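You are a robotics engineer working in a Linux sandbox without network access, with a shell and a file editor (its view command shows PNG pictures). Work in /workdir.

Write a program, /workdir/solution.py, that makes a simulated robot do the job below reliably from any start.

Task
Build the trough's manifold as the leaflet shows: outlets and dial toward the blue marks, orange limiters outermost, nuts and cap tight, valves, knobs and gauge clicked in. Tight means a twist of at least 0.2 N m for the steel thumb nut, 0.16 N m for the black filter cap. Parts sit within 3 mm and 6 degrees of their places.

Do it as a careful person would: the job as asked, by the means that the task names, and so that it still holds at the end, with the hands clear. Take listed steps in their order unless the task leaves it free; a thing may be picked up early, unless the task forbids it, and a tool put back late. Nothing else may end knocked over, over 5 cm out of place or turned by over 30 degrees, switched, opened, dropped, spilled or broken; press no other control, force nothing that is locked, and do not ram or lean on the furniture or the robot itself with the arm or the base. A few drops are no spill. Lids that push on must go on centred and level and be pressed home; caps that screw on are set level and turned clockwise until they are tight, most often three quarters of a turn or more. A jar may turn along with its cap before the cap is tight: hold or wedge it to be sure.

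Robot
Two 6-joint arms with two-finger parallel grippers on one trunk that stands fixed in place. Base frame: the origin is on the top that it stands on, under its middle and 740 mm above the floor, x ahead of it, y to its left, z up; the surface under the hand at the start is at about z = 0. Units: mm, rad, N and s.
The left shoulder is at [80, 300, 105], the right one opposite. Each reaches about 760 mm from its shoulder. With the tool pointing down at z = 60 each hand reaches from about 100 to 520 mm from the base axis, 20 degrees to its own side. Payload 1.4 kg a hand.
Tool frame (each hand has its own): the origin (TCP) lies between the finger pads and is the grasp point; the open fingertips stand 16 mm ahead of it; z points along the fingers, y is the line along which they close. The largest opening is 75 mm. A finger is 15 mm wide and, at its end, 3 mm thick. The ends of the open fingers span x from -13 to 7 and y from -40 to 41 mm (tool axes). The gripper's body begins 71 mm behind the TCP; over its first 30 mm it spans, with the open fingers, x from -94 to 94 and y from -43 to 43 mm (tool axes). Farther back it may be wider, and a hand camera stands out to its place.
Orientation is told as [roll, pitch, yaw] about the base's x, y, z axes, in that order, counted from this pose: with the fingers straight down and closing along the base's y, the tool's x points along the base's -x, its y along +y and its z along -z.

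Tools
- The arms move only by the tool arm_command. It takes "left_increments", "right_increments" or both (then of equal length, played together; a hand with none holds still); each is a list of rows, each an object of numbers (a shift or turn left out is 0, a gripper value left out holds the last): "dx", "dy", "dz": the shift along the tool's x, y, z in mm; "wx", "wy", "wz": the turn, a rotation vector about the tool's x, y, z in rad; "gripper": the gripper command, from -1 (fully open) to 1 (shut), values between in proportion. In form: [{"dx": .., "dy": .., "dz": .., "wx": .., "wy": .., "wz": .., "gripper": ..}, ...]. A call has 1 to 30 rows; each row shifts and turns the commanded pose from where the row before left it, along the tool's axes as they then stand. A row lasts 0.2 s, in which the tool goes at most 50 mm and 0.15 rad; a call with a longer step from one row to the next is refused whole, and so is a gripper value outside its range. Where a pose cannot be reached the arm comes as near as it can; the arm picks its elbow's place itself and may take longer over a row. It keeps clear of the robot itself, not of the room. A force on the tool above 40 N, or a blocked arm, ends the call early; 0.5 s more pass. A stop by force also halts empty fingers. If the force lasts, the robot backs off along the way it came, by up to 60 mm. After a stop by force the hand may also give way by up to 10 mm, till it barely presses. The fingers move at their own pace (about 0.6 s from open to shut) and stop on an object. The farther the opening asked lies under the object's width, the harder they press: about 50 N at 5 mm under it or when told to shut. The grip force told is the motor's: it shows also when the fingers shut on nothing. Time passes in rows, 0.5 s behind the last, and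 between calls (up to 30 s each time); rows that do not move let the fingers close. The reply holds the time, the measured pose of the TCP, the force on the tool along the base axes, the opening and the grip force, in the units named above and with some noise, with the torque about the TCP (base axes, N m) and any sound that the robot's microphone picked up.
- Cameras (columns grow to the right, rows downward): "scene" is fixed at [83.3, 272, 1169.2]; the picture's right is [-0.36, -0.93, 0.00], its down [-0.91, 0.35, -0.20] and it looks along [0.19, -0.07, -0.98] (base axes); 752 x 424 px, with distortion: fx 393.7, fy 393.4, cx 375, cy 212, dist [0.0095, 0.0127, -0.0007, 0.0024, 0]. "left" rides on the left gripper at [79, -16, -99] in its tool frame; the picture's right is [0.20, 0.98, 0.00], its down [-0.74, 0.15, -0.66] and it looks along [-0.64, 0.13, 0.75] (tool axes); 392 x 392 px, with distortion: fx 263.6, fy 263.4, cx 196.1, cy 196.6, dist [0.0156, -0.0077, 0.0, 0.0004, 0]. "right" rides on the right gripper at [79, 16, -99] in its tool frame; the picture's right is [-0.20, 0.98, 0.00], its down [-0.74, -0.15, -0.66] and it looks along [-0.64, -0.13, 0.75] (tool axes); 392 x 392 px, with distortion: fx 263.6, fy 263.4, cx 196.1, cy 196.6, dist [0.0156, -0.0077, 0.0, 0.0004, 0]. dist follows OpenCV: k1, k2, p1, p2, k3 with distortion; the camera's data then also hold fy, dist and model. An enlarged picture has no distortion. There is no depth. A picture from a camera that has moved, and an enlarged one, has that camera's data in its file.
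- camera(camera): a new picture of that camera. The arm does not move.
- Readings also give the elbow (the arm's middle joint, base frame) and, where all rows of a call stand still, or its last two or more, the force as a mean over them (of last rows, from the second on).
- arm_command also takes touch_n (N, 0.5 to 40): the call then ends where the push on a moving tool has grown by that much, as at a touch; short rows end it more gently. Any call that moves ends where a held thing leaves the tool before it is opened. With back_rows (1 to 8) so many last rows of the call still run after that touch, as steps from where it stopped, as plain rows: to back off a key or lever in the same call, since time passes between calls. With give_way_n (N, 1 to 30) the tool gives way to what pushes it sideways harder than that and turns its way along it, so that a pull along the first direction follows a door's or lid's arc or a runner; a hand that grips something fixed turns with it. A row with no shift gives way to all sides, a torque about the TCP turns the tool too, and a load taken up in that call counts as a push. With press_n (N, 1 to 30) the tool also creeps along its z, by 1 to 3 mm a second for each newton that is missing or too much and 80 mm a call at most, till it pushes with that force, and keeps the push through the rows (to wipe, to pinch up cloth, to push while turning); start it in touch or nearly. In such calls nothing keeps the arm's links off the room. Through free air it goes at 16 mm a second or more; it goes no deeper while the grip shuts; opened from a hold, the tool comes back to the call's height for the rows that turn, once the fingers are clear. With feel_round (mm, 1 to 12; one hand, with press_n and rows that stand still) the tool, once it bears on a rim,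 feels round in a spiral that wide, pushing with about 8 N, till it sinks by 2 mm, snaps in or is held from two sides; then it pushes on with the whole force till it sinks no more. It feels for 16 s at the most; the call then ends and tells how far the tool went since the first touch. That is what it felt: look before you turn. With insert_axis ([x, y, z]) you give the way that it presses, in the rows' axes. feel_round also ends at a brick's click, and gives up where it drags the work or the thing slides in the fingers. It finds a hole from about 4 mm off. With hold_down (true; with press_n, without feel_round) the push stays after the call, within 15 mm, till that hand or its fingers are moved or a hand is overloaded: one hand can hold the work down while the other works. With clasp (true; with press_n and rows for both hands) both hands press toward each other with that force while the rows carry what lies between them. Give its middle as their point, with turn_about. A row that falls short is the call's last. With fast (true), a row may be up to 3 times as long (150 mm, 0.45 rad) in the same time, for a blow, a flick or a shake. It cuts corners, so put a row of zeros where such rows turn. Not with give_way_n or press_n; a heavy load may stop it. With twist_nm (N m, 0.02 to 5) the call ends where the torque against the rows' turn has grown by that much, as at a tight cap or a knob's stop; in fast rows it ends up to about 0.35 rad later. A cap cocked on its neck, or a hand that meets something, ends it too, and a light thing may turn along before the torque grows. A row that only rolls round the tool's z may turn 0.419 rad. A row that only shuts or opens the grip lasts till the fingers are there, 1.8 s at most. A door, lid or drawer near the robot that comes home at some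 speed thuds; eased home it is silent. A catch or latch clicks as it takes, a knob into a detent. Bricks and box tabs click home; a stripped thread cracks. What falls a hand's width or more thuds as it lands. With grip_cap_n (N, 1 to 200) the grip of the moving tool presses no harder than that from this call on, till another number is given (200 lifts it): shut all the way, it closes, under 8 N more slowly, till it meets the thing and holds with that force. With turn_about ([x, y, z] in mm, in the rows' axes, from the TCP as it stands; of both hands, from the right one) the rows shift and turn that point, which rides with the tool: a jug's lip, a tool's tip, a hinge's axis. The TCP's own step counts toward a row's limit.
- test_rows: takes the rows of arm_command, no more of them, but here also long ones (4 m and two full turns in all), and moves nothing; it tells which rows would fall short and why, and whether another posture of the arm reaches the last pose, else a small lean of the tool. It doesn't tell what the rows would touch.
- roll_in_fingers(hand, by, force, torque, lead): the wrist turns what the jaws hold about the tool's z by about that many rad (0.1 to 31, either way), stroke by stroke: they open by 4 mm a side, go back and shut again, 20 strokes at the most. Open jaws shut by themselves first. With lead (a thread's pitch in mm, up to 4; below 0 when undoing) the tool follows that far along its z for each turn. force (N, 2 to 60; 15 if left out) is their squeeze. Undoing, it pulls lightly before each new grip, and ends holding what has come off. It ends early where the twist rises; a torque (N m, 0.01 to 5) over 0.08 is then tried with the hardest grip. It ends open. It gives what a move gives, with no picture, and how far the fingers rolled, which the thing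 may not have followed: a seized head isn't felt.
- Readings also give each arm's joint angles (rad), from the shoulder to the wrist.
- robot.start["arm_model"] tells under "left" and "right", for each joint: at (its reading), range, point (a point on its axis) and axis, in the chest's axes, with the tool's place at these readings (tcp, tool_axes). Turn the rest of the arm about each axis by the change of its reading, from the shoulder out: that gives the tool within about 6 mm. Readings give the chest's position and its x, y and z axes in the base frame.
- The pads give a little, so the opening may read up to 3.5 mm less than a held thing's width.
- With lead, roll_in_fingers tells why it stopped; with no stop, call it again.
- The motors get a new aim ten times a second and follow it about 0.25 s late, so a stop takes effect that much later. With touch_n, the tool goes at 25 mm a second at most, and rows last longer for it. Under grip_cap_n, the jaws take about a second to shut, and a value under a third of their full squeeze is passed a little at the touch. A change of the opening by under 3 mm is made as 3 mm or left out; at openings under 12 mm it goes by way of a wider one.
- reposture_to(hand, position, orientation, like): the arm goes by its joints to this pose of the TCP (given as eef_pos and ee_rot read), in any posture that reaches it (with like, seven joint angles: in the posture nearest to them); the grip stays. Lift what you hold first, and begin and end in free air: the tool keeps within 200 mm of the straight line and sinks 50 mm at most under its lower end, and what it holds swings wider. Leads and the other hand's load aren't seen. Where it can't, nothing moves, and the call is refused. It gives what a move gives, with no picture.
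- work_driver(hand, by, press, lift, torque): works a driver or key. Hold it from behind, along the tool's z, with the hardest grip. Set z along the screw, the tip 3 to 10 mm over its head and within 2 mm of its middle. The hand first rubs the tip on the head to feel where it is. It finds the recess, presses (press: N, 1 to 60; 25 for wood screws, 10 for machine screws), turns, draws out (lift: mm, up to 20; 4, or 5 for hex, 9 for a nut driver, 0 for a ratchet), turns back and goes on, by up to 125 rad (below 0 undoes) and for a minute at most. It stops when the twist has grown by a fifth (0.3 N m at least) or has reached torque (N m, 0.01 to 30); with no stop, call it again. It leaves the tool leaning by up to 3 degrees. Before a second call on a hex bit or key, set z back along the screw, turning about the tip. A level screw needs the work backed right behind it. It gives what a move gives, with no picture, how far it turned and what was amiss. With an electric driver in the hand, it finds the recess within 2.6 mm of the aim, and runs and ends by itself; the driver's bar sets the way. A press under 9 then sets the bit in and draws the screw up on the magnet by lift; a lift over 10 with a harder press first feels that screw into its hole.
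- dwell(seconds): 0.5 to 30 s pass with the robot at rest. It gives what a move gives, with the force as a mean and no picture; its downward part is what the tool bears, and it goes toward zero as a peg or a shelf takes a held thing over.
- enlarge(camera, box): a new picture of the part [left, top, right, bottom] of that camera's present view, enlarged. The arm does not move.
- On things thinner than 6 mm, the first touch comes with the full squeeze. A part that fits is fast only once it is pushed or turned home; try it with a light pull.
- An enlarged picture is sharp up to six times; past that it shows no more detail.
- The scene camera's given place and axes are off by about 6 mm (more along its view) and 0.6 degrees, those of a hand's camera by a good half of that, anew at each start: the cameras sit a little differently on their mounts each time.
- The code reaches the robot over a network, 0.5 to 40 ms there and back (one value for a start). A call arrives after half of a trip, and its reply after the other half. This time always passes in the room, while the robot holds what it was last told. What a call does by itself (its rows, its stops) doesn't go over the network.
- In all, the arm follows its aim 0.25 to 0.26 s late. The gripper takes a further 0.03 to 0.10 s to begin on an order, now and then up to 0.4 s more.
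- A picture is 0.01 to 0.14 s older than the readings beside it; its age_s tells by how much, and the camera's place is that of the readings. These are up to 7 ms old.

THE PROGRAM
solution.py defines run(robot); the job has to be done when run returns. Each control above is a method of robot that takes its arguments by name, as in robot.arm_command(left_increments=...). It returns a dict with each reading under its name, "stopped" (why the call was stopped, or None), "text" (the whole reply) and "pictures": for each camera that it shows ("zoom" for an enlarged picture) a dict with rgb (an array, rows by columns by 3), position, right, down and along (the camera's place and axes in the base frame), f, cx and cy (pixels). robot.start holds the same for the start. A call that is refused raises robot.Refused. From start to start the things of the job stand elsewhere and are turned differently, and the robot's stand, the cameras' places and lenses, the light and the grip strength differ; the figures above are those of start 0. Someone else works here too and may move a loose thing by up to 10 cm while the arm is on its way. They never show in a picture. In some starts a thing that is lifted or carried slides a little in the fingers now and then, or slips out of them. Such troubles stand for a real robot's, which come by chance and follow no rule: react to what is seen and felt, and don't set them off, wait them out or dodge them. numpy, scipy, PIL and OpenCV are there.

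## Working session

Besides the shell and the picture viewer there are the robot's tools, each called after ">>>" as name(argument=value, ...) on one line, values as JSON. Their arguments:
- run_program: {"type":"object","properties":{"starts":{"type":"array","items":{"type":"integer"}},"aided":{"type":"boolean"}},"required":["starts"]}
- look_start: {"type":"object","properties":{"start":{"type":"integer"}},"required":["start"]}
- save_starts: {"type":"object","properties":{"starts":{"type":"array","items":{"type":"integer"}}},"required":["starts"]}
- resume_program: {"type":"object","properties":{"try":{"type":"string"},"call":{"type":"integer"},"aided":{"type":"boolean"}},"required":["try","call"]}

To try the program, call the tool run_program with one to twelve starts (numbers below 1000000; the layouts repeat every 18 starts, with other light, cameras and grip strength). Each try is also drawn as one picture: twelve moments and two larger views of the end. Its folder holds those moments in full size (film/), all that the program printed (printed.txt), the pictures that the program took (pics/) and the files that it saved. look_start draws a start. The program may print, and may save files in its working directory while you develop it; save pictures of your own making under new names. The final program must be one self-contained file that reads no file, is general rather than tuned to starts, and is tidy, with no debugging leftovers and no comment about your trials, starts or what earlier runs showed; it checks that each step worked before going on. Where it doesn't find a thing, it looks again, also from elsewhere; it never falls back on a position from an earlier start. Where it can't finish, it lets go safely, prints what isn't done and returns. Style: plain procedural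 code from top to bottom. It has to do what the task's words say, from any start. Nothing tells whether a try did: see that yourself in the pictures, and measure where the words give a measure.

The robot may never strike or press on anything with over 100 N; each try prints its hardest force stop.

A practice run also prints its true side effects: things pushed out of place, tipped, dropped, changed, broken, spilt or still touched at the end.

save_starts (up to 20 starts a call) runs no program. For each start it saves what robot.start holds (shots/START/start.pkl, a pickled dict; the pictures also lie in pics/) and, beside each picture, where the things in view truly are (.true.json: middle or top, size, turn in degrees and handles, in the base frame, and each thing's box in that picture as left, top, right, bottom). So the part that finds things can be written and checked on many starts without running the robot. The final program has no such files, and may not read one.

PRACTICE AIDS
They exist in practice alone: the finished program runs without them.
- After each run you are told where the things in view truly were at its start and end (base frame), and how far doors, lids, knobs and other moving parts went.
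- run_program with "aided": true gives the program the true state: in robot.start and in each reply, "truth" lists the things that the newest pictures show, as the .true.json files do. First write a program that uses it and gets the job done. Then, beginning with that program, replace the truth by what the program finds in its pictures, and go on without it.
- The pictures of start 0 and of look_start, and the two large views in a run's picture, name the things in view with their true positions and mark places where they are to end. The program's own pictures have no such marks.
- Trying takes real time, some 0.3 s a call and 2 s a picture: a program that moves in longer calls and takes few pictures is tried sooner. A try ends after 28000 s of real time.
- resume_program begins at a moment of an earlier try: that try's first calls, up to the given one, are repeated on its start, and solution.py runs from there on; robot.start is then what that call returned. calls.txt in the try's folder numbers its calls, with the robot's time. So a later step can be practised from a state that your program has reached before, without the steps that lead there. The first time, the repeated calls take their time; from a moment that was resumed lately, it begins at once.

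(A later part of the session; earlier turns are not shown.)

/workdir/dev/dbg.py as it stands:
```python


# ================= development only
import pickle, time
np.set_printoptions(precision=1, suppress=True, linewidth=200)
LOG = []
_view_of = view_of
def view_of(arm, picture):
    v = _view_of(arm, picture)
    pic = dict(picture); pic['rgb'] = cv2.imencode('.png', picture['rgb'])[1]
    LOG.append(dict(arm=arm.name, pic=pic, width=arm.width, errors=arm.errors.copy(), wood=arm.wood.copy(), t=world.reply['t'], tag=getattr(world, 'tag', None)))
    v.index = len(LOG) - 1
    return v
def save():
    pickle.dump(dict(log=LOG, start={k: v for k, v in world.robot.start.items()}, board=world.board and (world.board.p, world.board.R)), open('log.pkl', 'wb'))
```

View /tmp/b.png

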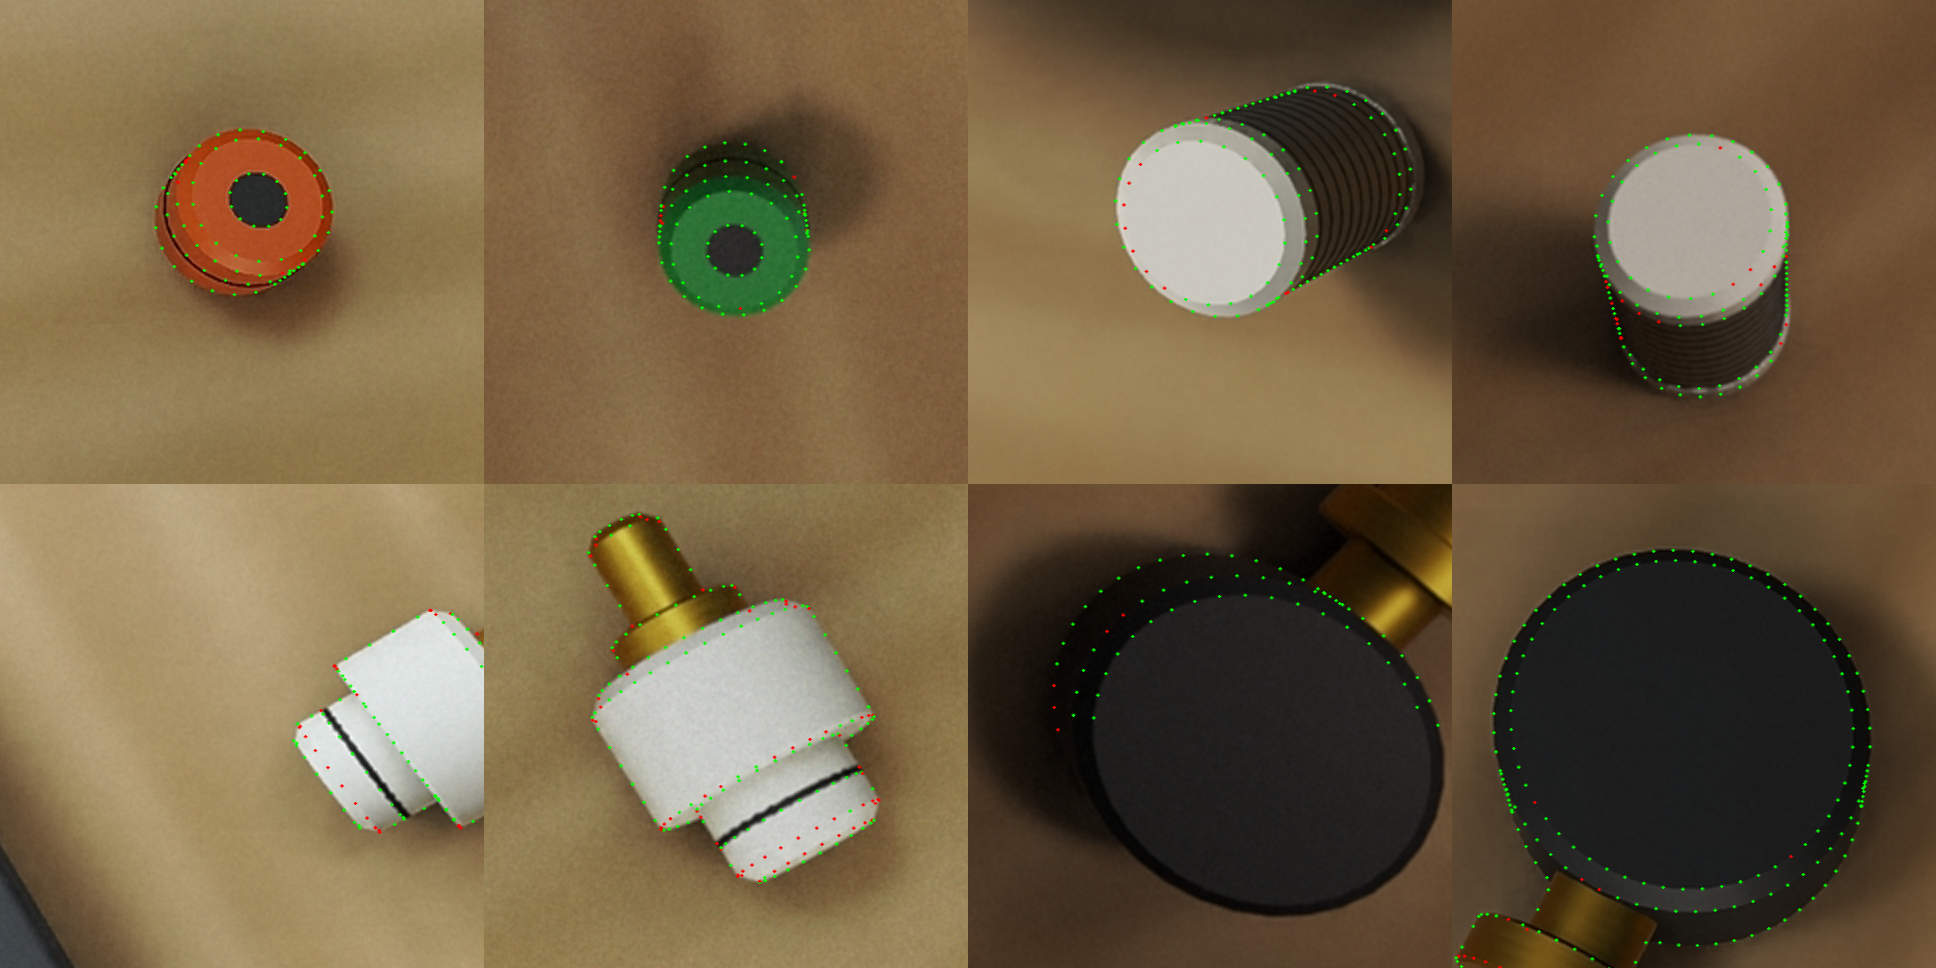

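```bash
cd /workdir && wc -l src/*.py dev/*.py && cat dev/mk.sh
```

```text
  154 src/p1_kin.py
  242 src/p2_move.py
  316 src/p3_see.py
   41 src/p4_parts.py
   70 src/p5_setup.py
  200 src/p6_survey.py
   50 dev/base.py
   73 dev/cal1.py
   26 dev/cal2.py
   34 dev/cal3.py
   46 dev/cal4.py
   15 dev/dbg.py
   26 dev/e1.py
   25 dev/e2.py
   35 dev/h.py
   33 dev/kin.py
   15 dev/mont.py
   18 dev/ortho.py
   31 dev/shapefit.py
   41 dev/vis.py
 1491 total
#!/bin/bash
cd /workdir; cat src/p*.py dev/dbg.py "$@" > solution.py
```

```bash
cd /workdir && cat src/p1_kin.py src/p2_move.py
```

```text
"""Builds the trough's manifold with two arms and their hand cameras.

Units are mm, rad and N. A pose is a place p and a matrix R whose columns are its axes.
"""
from types import SimpleNamespace as Record

import cv2
import numpy as np
from scipy.optimize import least_squares
from scipy.spatial.transform import Rotation

X, Y, Z = np.eye(3)
DOWN = np.diag([-1.0, 1.0, -1.0])
world = Record()


class Trouble(Exception):
    """A step did not work."""


# ---------------------------------------------------------------- geometry

def unit(v):
    return v / np.maximum(np.linalg.norm(v, axis=-1, keepdims=True), 1e-9)


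def length(v):
    return np.linalg.norm(v, axis=-1)


def rot(axis, angle):
    """Turns about base axis 0, 1 or 2, for one angle or many."""
    angle = np.asarray(angle, float)
    R = np.zeros(angle.shape + (3, 3))
    i, j = (axis + 1) % 3, (axis + 2) % 3
    R[..., axis, axis] = 1
    R[..., i, i] = R[..., j, j] = np.cos(angle)
    R[..., j, i] = np.sin(angle)
    R[..., i, j] = -np.sin(angle)
    return R


def turn(vector):
    return Rotation.from_rotvec(vector).as_matrix()


def turn_vector(R):
    return Rotation.from_matrix(R).as_rotvec()


def swing(a, b):
    """The least turn that takes direction a to direction b."""
    return turn(unit(np.cross(a, b)) * np.arccos(np.clip(a @ b, -1, 1)))


def apply(R, v):
    return (R @ np.asarray(v, float)[..., None])[..., 0]


def wrap(angle):
    return (angle + np.pi) % (2 * np.pi) - np.pi


def heading(v):
    return np.arctan2(v[..., 1], v[..., 0])


# ---------------------------------------------------------------- kinematics

# Joints: base, shoulder, elbow, wrist pitch, wrist yaw, roll.
LOW = np.array([-2.55, -1.5, 0.07, -1.51, -1.5, -2.03])
HIGH = np.array([2.55, 2.02, 3.02, 1.51, 1.5, 2.03])
SHOULDER, UPPER, FORE, WRIST = [20, 0, 105], [0, 0, 264], [-60, 0, 245], [0, 0, 74]
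TOOL = np.array([44, 0, 166.3])
MASS = np.array([1.4, 1.0, 0.7, 0.8])
CARRIED_BY = np.array([[1, 1, 1, 1], [1, 1, 1, 1], [0, 1, 1, 1],
                       [0, 0, 1, 1], [0, 0, 0, 1], [0, 0, 0, 1]])

# An arm's errors: 6 joint offsets, 6 sags per N m, the camera's shift and turn on its mount.
ERROR_MEAN = np.r_[np.zeros(6), 0, 0.0005, 0.0025, 0.002, 0.006, 0, np.zeros(6)]
ERROR_SPREAD = np.r_[0.01, 0.01, 0.02, 0.04, 0.04, 0.06, 1e-6, 0.001, 0.002, 0.003, 0.005, 0.005,
                     3, 3, 3, 0.005, 0.005, 0.005]


def chain(arm, q):
    """The joints' places and axes and the tool's pose, for one set of angles or many."""
    q = np.asarray(q, float)
    base = rot(2, q[..., 0])
    upper = base @ rot(1, q[..., 1])
    fore = upper @ rot(1, q[..., 2])
    wrist = fore @ rot(1, q[..., 3])
    R = wrist @ rot(0, q[..., 4]) @ rot(2, q[..., 5])
    shoulder = arm.base + base @ SHOULDER
    elbow = shoulder + upper @ UPPER
    pitch = elbow + fore @ FORE
    yaw = pitch + wrist @ WRIST
    places = np.stack([arm.base + 0 * yaw, shoulder, elbow, pitch, yaw, yaw], -2)
    across = base[..., 1]
    axes = np.stack([base[..., 2], across, across, across, wrist[..., 0], R[..., 2]], -2)
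    return places, axes, yaw + R @ TOOL, R


def tool_pose(arm, q):
    return chain(arm, q)[2:]


def solve(arm, p, R):
    """The joint angles for a tool pose (or many); not a number where it is out of reach."""
    w = p - R @ TOOL - arm.base
    base = heading(w)
    local = rot(2, -base) @ R
    slope = np.arctan2(local[..., 0, 2], local[..., 2, 2]) % (2 * np.pi)
    r = length(w[..., :2]) - SHOULDER[0] - WRIST[2] * np.sin(slope)
    z = w[..., 2] - SHOULDER[2] - WRIST[2] * np.cos(slope)
    a, b = UPPER[2], length(FORE)
    with np.errstate(invalid="ignore"):
        bend = np.arccos((r * r + z * z - a * a - b * b) / (2 * a * b))
    shoulder = np.arctan2(r, z) - np.arctan2(b * np.sin(bend), a + b * np.cos(bend))
    elbow = bend - np.arctan2(FORE[0], FORE[2])
    return np.stack([base, shoulder, elbow, slope - shoulder - elbow,
                     -np.arcsin(np.clip(local[..., 1, 2], -1, 1)),
                     np.arctan2(local[..., 1, 0], local[..., 1, 1])], -1)


def jacobian(arm, q):
    places, axes, p, _ = chain(arm, q)
    return np.vstack([np.cross(axes, p - places).T, axes.T])


def weight_torques(arm, q):
    places, axes, p, R = chain(arm, q)
    middles = np.stack([places[..., 1:3, :].mean(-2), places[..., 2:4, :].mean(-2),
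                        places[..., 4, :], p + R @ [-40, 0, -110]], -2)
    levers = middles[..., None, :, :] - places[..., :, None, :]
    moments = (levers * (CARRIED_BY * MASS)[..., None]).sum(-2)
    return (np.cross(moments, -0.00981 * Z) * axes).sum(-1)


def true_angles(arm, q, errors=None):
    """Where the joints truly stand when the motors read q."""
    errors = arm.errors if errors is None else errors
    return q + errors[:6] + errors[6:12] * weight_torques(arm, q)


def motor_angles(arm, q):
    """What the motors have to read for the joints to stand truly at q."""
    guess = q - (true_angles(arm, q) - q)
    return guess - (true_angles(arm, guess) - q)


def joint_margin(arm, q):
    """How far the nearest joint is from its stop; below 0 where it can't be reached."""
    q = motor_angles(arm, q)
    return np.nan_to_num(np.minimum(q - LOW, HIGH - q).min(-1), nan=-1)


# ---------------------------------------------------------------- what the arms must not hit

# Balls that fill a finger: x, z, radius, and the gap they should keep.
FINGER_BALLS = np.array([
    [5.5, 14.5, 1.5, 0], [0, 14.5, 1.5, 0], [-6.5, 14.5, 1.5, 0],
    [4.5, 6, 2.5, 0], [-4, 6, 2.5, 0], [-13, 6, 2.5, 1], [4, -2, 3, 0], [-8, -2, 3, 0], [-19, -2, 3, 1],
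    [3, -10, 4, 0], [-11, -10, 4, 0], [-25, -10, 4, 2], [1, -22, 6, 1], [-16, -22, 6, 1], [-33, -22, 6, 2],
    [-1, -36, 8, 2], [-22, -36, 8, 2], [-44, -36, 8, 3], [-3, -52, 10, 3], [-30, -52, 10, 3],
    [-58, -52, 10, 3], [-4, -66, 11, 3], [-74, -60, 10, 3], [-89, -64, 10, 3]])
# Balls round the gripper's body and its camera: x, y toward the camera's side, z, radius.
BODY_BALLS = np.array([
    [-22, 22, -84, 30], [-22, -22, -84, 30], [-68, 22, -84, 30], [-68, -22, -84, 30],
    [-44, 0, -120, 42], [-44, 0, -165, 48], [79, 16, -99, 26], [48, 13, -112, 16], [18, 10, -124, 16]])
HAND_BALLS = 2 * len(FINGER_BALLS) + len(BODY_BALLS)


def hand_balls(arm, width, load):
    """Middles (in the tool's axes) and radii of the hand and of what it carries."""
    x, z, radius, gap = FINGER_BALLS.T
    fingers = [np.stack([x, side * (width / 2 + radius), z, radius + gap], 1) for side in (1, -1)]
    balls = np.vstack(fingers + [BODY_BALLS * [1, -arm.side, 1, 1]] + ([] if load is None else [load]))
    return balls[:, :3], balls[:, 3]


def arm_balls(arm, q, width, load=None):
    """Middles and radii of the hand, its load, the forearm and the upper arm."""
    places, _, p, R = chain(arm, q)
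    middles, radii = hand_balls(arm, width, load)
    hand = p[..., None, :] + middles @ np.swapaxes(R, -1, -2)
    weights = np.array([[0, 0, 1], [0, .25, .75], [0, .5, .5], [0, .75, .25], [0, 1, 0],
                        [.2, .8, 0], [.4, .6, 0], [.6, .4, 0], [.8, .2, 0], [1, 0, 0]])
    return np.concatenate([hand, weights @ places[..., 1:4, :]], -2), np.r_[radii, [50] * 5, [42] * 5]


def block(a, b, radius, top):
    """An obstacle: all that lies within radius of the stretch a-b, up to a height."""
    return np.r_[a[:2], b[:2], radius, top]


def block_gaps(points, blocks):
    """The distance of each point to the nearest block."""
    gap = np.full(points.shape[:-1], np.inf)
    x, y, z = np.moveaxis(points, -1, 0)
    for ax, ay, bx, by, radius, top in blocks:
        dx, dy = bx - ax, by - ay
        along = np.clip(((x - ax) * dx + (y - ay) * dy) / (dx * dx + dy * dy + 1e-9), 0, 1)
        beside, above = np.hypot(x - ax - along * dx, y - ay - along * dy) - radius, z - top
        outside = np.hypot(np.maximum(beside, 0), np.maximum(above, 0))
        gap = np.minimum(gap, outside + np.minimum(np.maximum(beside, above), 0))
    return gap


def room_gaps(points):
    """The distance of each point to the bench top, the walls and the leaflet."""
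    gap = points[..., 2]
    if world.board is None:
        return gap
    x, y, z = np.moveaxis((points - world.board.p * [1, 1, 0]) @ world.board.R, -1, 0)
    leaflet = np.maximum(np.maximum((212 + 0.34 * z - x) / 1.06, abs(y) - 225), z - 310)
    return np.minimum(np.minimum(gap, leaflet), np.minimum(570 - y, 415 - x))


def clearance(arm, q, width=None, load=None, skip=()):
    """The least gap between the arm and anything else, for one set of angles or many."""
    width = arm.width if width is None else width
    middles, radii = arm_balls(arm, np.nan_to_num(q), width, load)
    gaps = np.minimum(room_gaps(middles), block_gaps(middles, obstacles(skip))) - radii
    gap = gaps[..., :-3].min(-1)
    hand, hand_radii = middles[..., :-10, None, :], radii[:-10, None]
    own = length(hand - middles[..., None, -5:, :]) - hand_radii - radii[-5:]
    other_middles, other_radii = arm_balls(arm.other, arm.other.q, arm.other.width)
    coarse = np.r_[0, 15, 22, 24, 39, 46, 48:len(other_radii)]
    others = length(middles[..., coarse, None, :] - other_middles[coarse])
    others -= radii[coarse, None] + other_radii[coarse] + 25
    return np.minimum(gap, np.minimum(own.min((-1, -2)), others.min((-1, -2))))


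def room_for(arm, p, R, width, load=None, skip=()):
    """Joint angles and clearance for many tool poses; the clearance is -99 where out of reach."""
    q = solve(arm, p, R)
    gap = np.full(len(q), -99.0)
    reached = joint_margin(arm, q) > 0
    if reached.any():
        gap[reached] = clearance(arm, q[reached], width, load, skip)
    return q, gap


# ---------------------------------------------------------------- moving

STICTION = np.array([0.007, 0.016, 0.015, 0.012, 0.009, 0.008])
SHOULDER_JOINT = np.eye(6)[1]


def take_readings(reply):
    """Keeps what a reply tells of both arms."""
    for arm in world.arms:
        R = Rotation.from_euler("xyz", reply[arm.name + "_ee_rot"]).as_matrix() @ DOWN
        arm.read = solve(arm, np.array(reply[arm.name + "_eef_pos"]), R)
        arm.width = reply[arm.name + "_grip_width"]
        arm.force = np.array(reply[arm.name + "_contact_force"])
        locate(arm)
    world.reply = reply
    return reply


def locate(arm):
    """Works out where the hand truly is."""
    arm.q = true_angles(arm, arm.read)
    arm.p, arm.R = tool_pose(arm, arm.q)


def rows_between(arm, a, b, stride):
    """Rows that take the command from the motor angles a to b."""
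    (pa, pb), (Ra, Rb) = tool_pose(arm, [a, b])
    count = max(length(pb - pa) / stride, length(turn_vector(Ra.T @ Rb)) / 0.14, abs(b - a).max() / 0.2)
    for count in range(int(count) + 1, 999):
        p, R = tool_pose(arm, np.linspace(a, b, count + 1))
        back = np.swapaxes(R[:-1], 1, 2)
        shifts, turns = apply(back, np.diff(p, axis=0)), turn_vector(back @ R[1:])
        if length(shifts).max() < 49 and length(turns).max() < 0.148:
            return [dict(zip(("dx", "dy", "dz", "wx", "wy", "wz"), map(float, row)))
                    for row in np.hstack([shifts, turns])]


def send(arm, aims, stride=45, opening=None, **options):
    """Leads the motors through the given angles. Returns the reply."""
    rows = []
    for aim in aims:
        rows += rows_between(arm, arm.aim, aim, stride)
        arm.aim = np.array(aim)
    if opening is not None:
        rows[0]["gripper"] = float(1 - opening / 37.5)
    calls = -(-len(rows) // 30)
    for i in range(calls):
        some = rows[i * len(rows) // calls:(i + 1) * len(rows) // calls]
        reply = take_readings(world.robot.arm_command(**{arm.name + "_increments": some}, **options))
        world.heard += reply["text"]
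        if reply["stopped"]:
            print("   stopped:", reply["stopped"])
            arm.aim, arm.aim_known = arm.read.copy(), False
            break
    return reply


def set_opening(arm, opening, squeeze=200):
    """Moves the fingers alone."""
    rows = [{"gripper": float(1 - opening / 37.5)}]
    take_readings(world.robot.arm_command(**{arm.name + "_increments": rows}, grip_cap_n=squeeze))


def renew_aim(arm):
    """After a stop the command is not known; this sets it to where the arm is."""
    p, R = tool_pose(arm, arm.read)
    angles = Rotation.from_matrix(R @ DOWN).as_euler("xyz")
    aim = arm.read.copy()
    try:
        reply = world.robot.reposture_to(hand=arm.name, position=p.tolist(), orientation=angles.tolist())
    except world.robot.Refused:
        return
    take_readings(reply)
    arm.aim, arm.aim_known = aim, True


def aimed_pose(arm):
    """The pose that the hand would truly have if it followed its command exactly."""
    return tool_pose(arm, true_angles(arm, arm.aim))


def line_to(arm, p, R=None, step=12):
    """True joint angles along the straight way from the aimed pose to another."""
    p0, R0 = aimed_pose(arm)
    vector = np.zeros(3) if R is None else turn_vector(R0.T @ R)
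    share = np.linspace(0, 1, int(max(length(p - p0) / step, length(vector) / 0.13)) + 2)[1:, None]
    return solve(arm, p0 + share * (p - p0), R0 @ turn(share * vector))


def follow(arm, path, **options):
    """Goes along true joint angles as far as they can be reached."""
    reached = np.cumprod(joint_margin(arm, path) > -0.02).sum()
    if reached:
        send(arm, motor_angles(arm, path[:reached]), **options)


def way_is_clear(arm, stations, width, load, skip):
    """Whether the joints can run from station to station; near its ends the gap may be smaller."""
    q = np.vstack([np.linspace(a, b, int(abs(b - a).max() / 0.05) + 2)
                   for a, b in zip(stations, stations[1:])])
    if joint_margin(arm, q).min() < -0.03:
        return False
    gap = clearance(arm, q, width, load, skip)
    run = np.r_[0, np.cumsum(length(np.diff(tool_pose(arm, q)[0], axis=0)))]
    needed = np.minimum(gap[0] - 3 + 0.15 * run, gap[-1] - 3 + 0.15 * (run[-1] - run))
    return bool((gap > np.minimum(needed, 22)).all())


def travel(arm, goal, opening=None, skip=()):
    """Takes the arm through free air to the true joint angles goal."""
    if not arm.aim_known:
        renew_aim(arm)
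    start, load = true_angles(arm, arm.aim), load_balls(arm)
    width = max(arm.width, opening or 0)

    def raised(q, lift):
        return q - SHOULDER_JOINT * lift / max(length(tool_pose(arm, q)[0][:2] - arm.base[:2]), 200)

    def drawn_in(q):
        return np.r_[q[0], PARKED[1:4], q[4:] * [0.3, 1]]

    ways = [[start, goal]]
    ways += [[start, raised(start, a), raised(goal, b), goal]
             for a, b in ((30, 30), (70, 30), (30, 70), (80, 80), (130, 130), (190, 190))]
    ways += [[start, raised(start, a), drawn_in(start), drawn_in(goal), raised(goal, b), goal]
             for a in (70, 0) for b in (70, 0)]
    for _ in range(60):
        middle = np.clip((start + goal) / 2 + world.random.normal(0, 0.45, 6), LOW + 0.1, HIGH - 0.1)
        lifts = world.random.uniform(0, 110, 2)
        ways.append([start, raised(start, lifts[0]), middle, raised(goal, lifts[1]), goal])
    for way in ways:
        if way_is_clear(arm, way, width, load, skip):
            reply = send(arm, motor_angles(arm, np.array(way[1:])), opening=opening)
            if reply["stopped"]:
                raise Trouble("the arm was stopped on its way")
            return
    raise Trouble("no free way for the %s arm" % arm.name)


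PARKED = np.array([0, -0.75, 1.75, 1.4, 0, 0])


def park(arm):
    """Draws the arm in, high over its own base."""
    if abs(arm.q - PARKED).max() > 0.15:
        travel(arm, PARKED)


def settle(arm, q, size=1.0):
    """Goes to the true angles q with a dying shake that frees the joints from their friction."""
    aim = motor_angles(arm, q)
    swings = np.linspace(1.7 * size, 0.3, int(10 * size)) * (-1.0) ** np.arange(int(10 * size))
    send(arm, [aim] + [aim + s * STICTION * [1, 1, -1, 1, 1, 1] for s in swings] + [aim])
```

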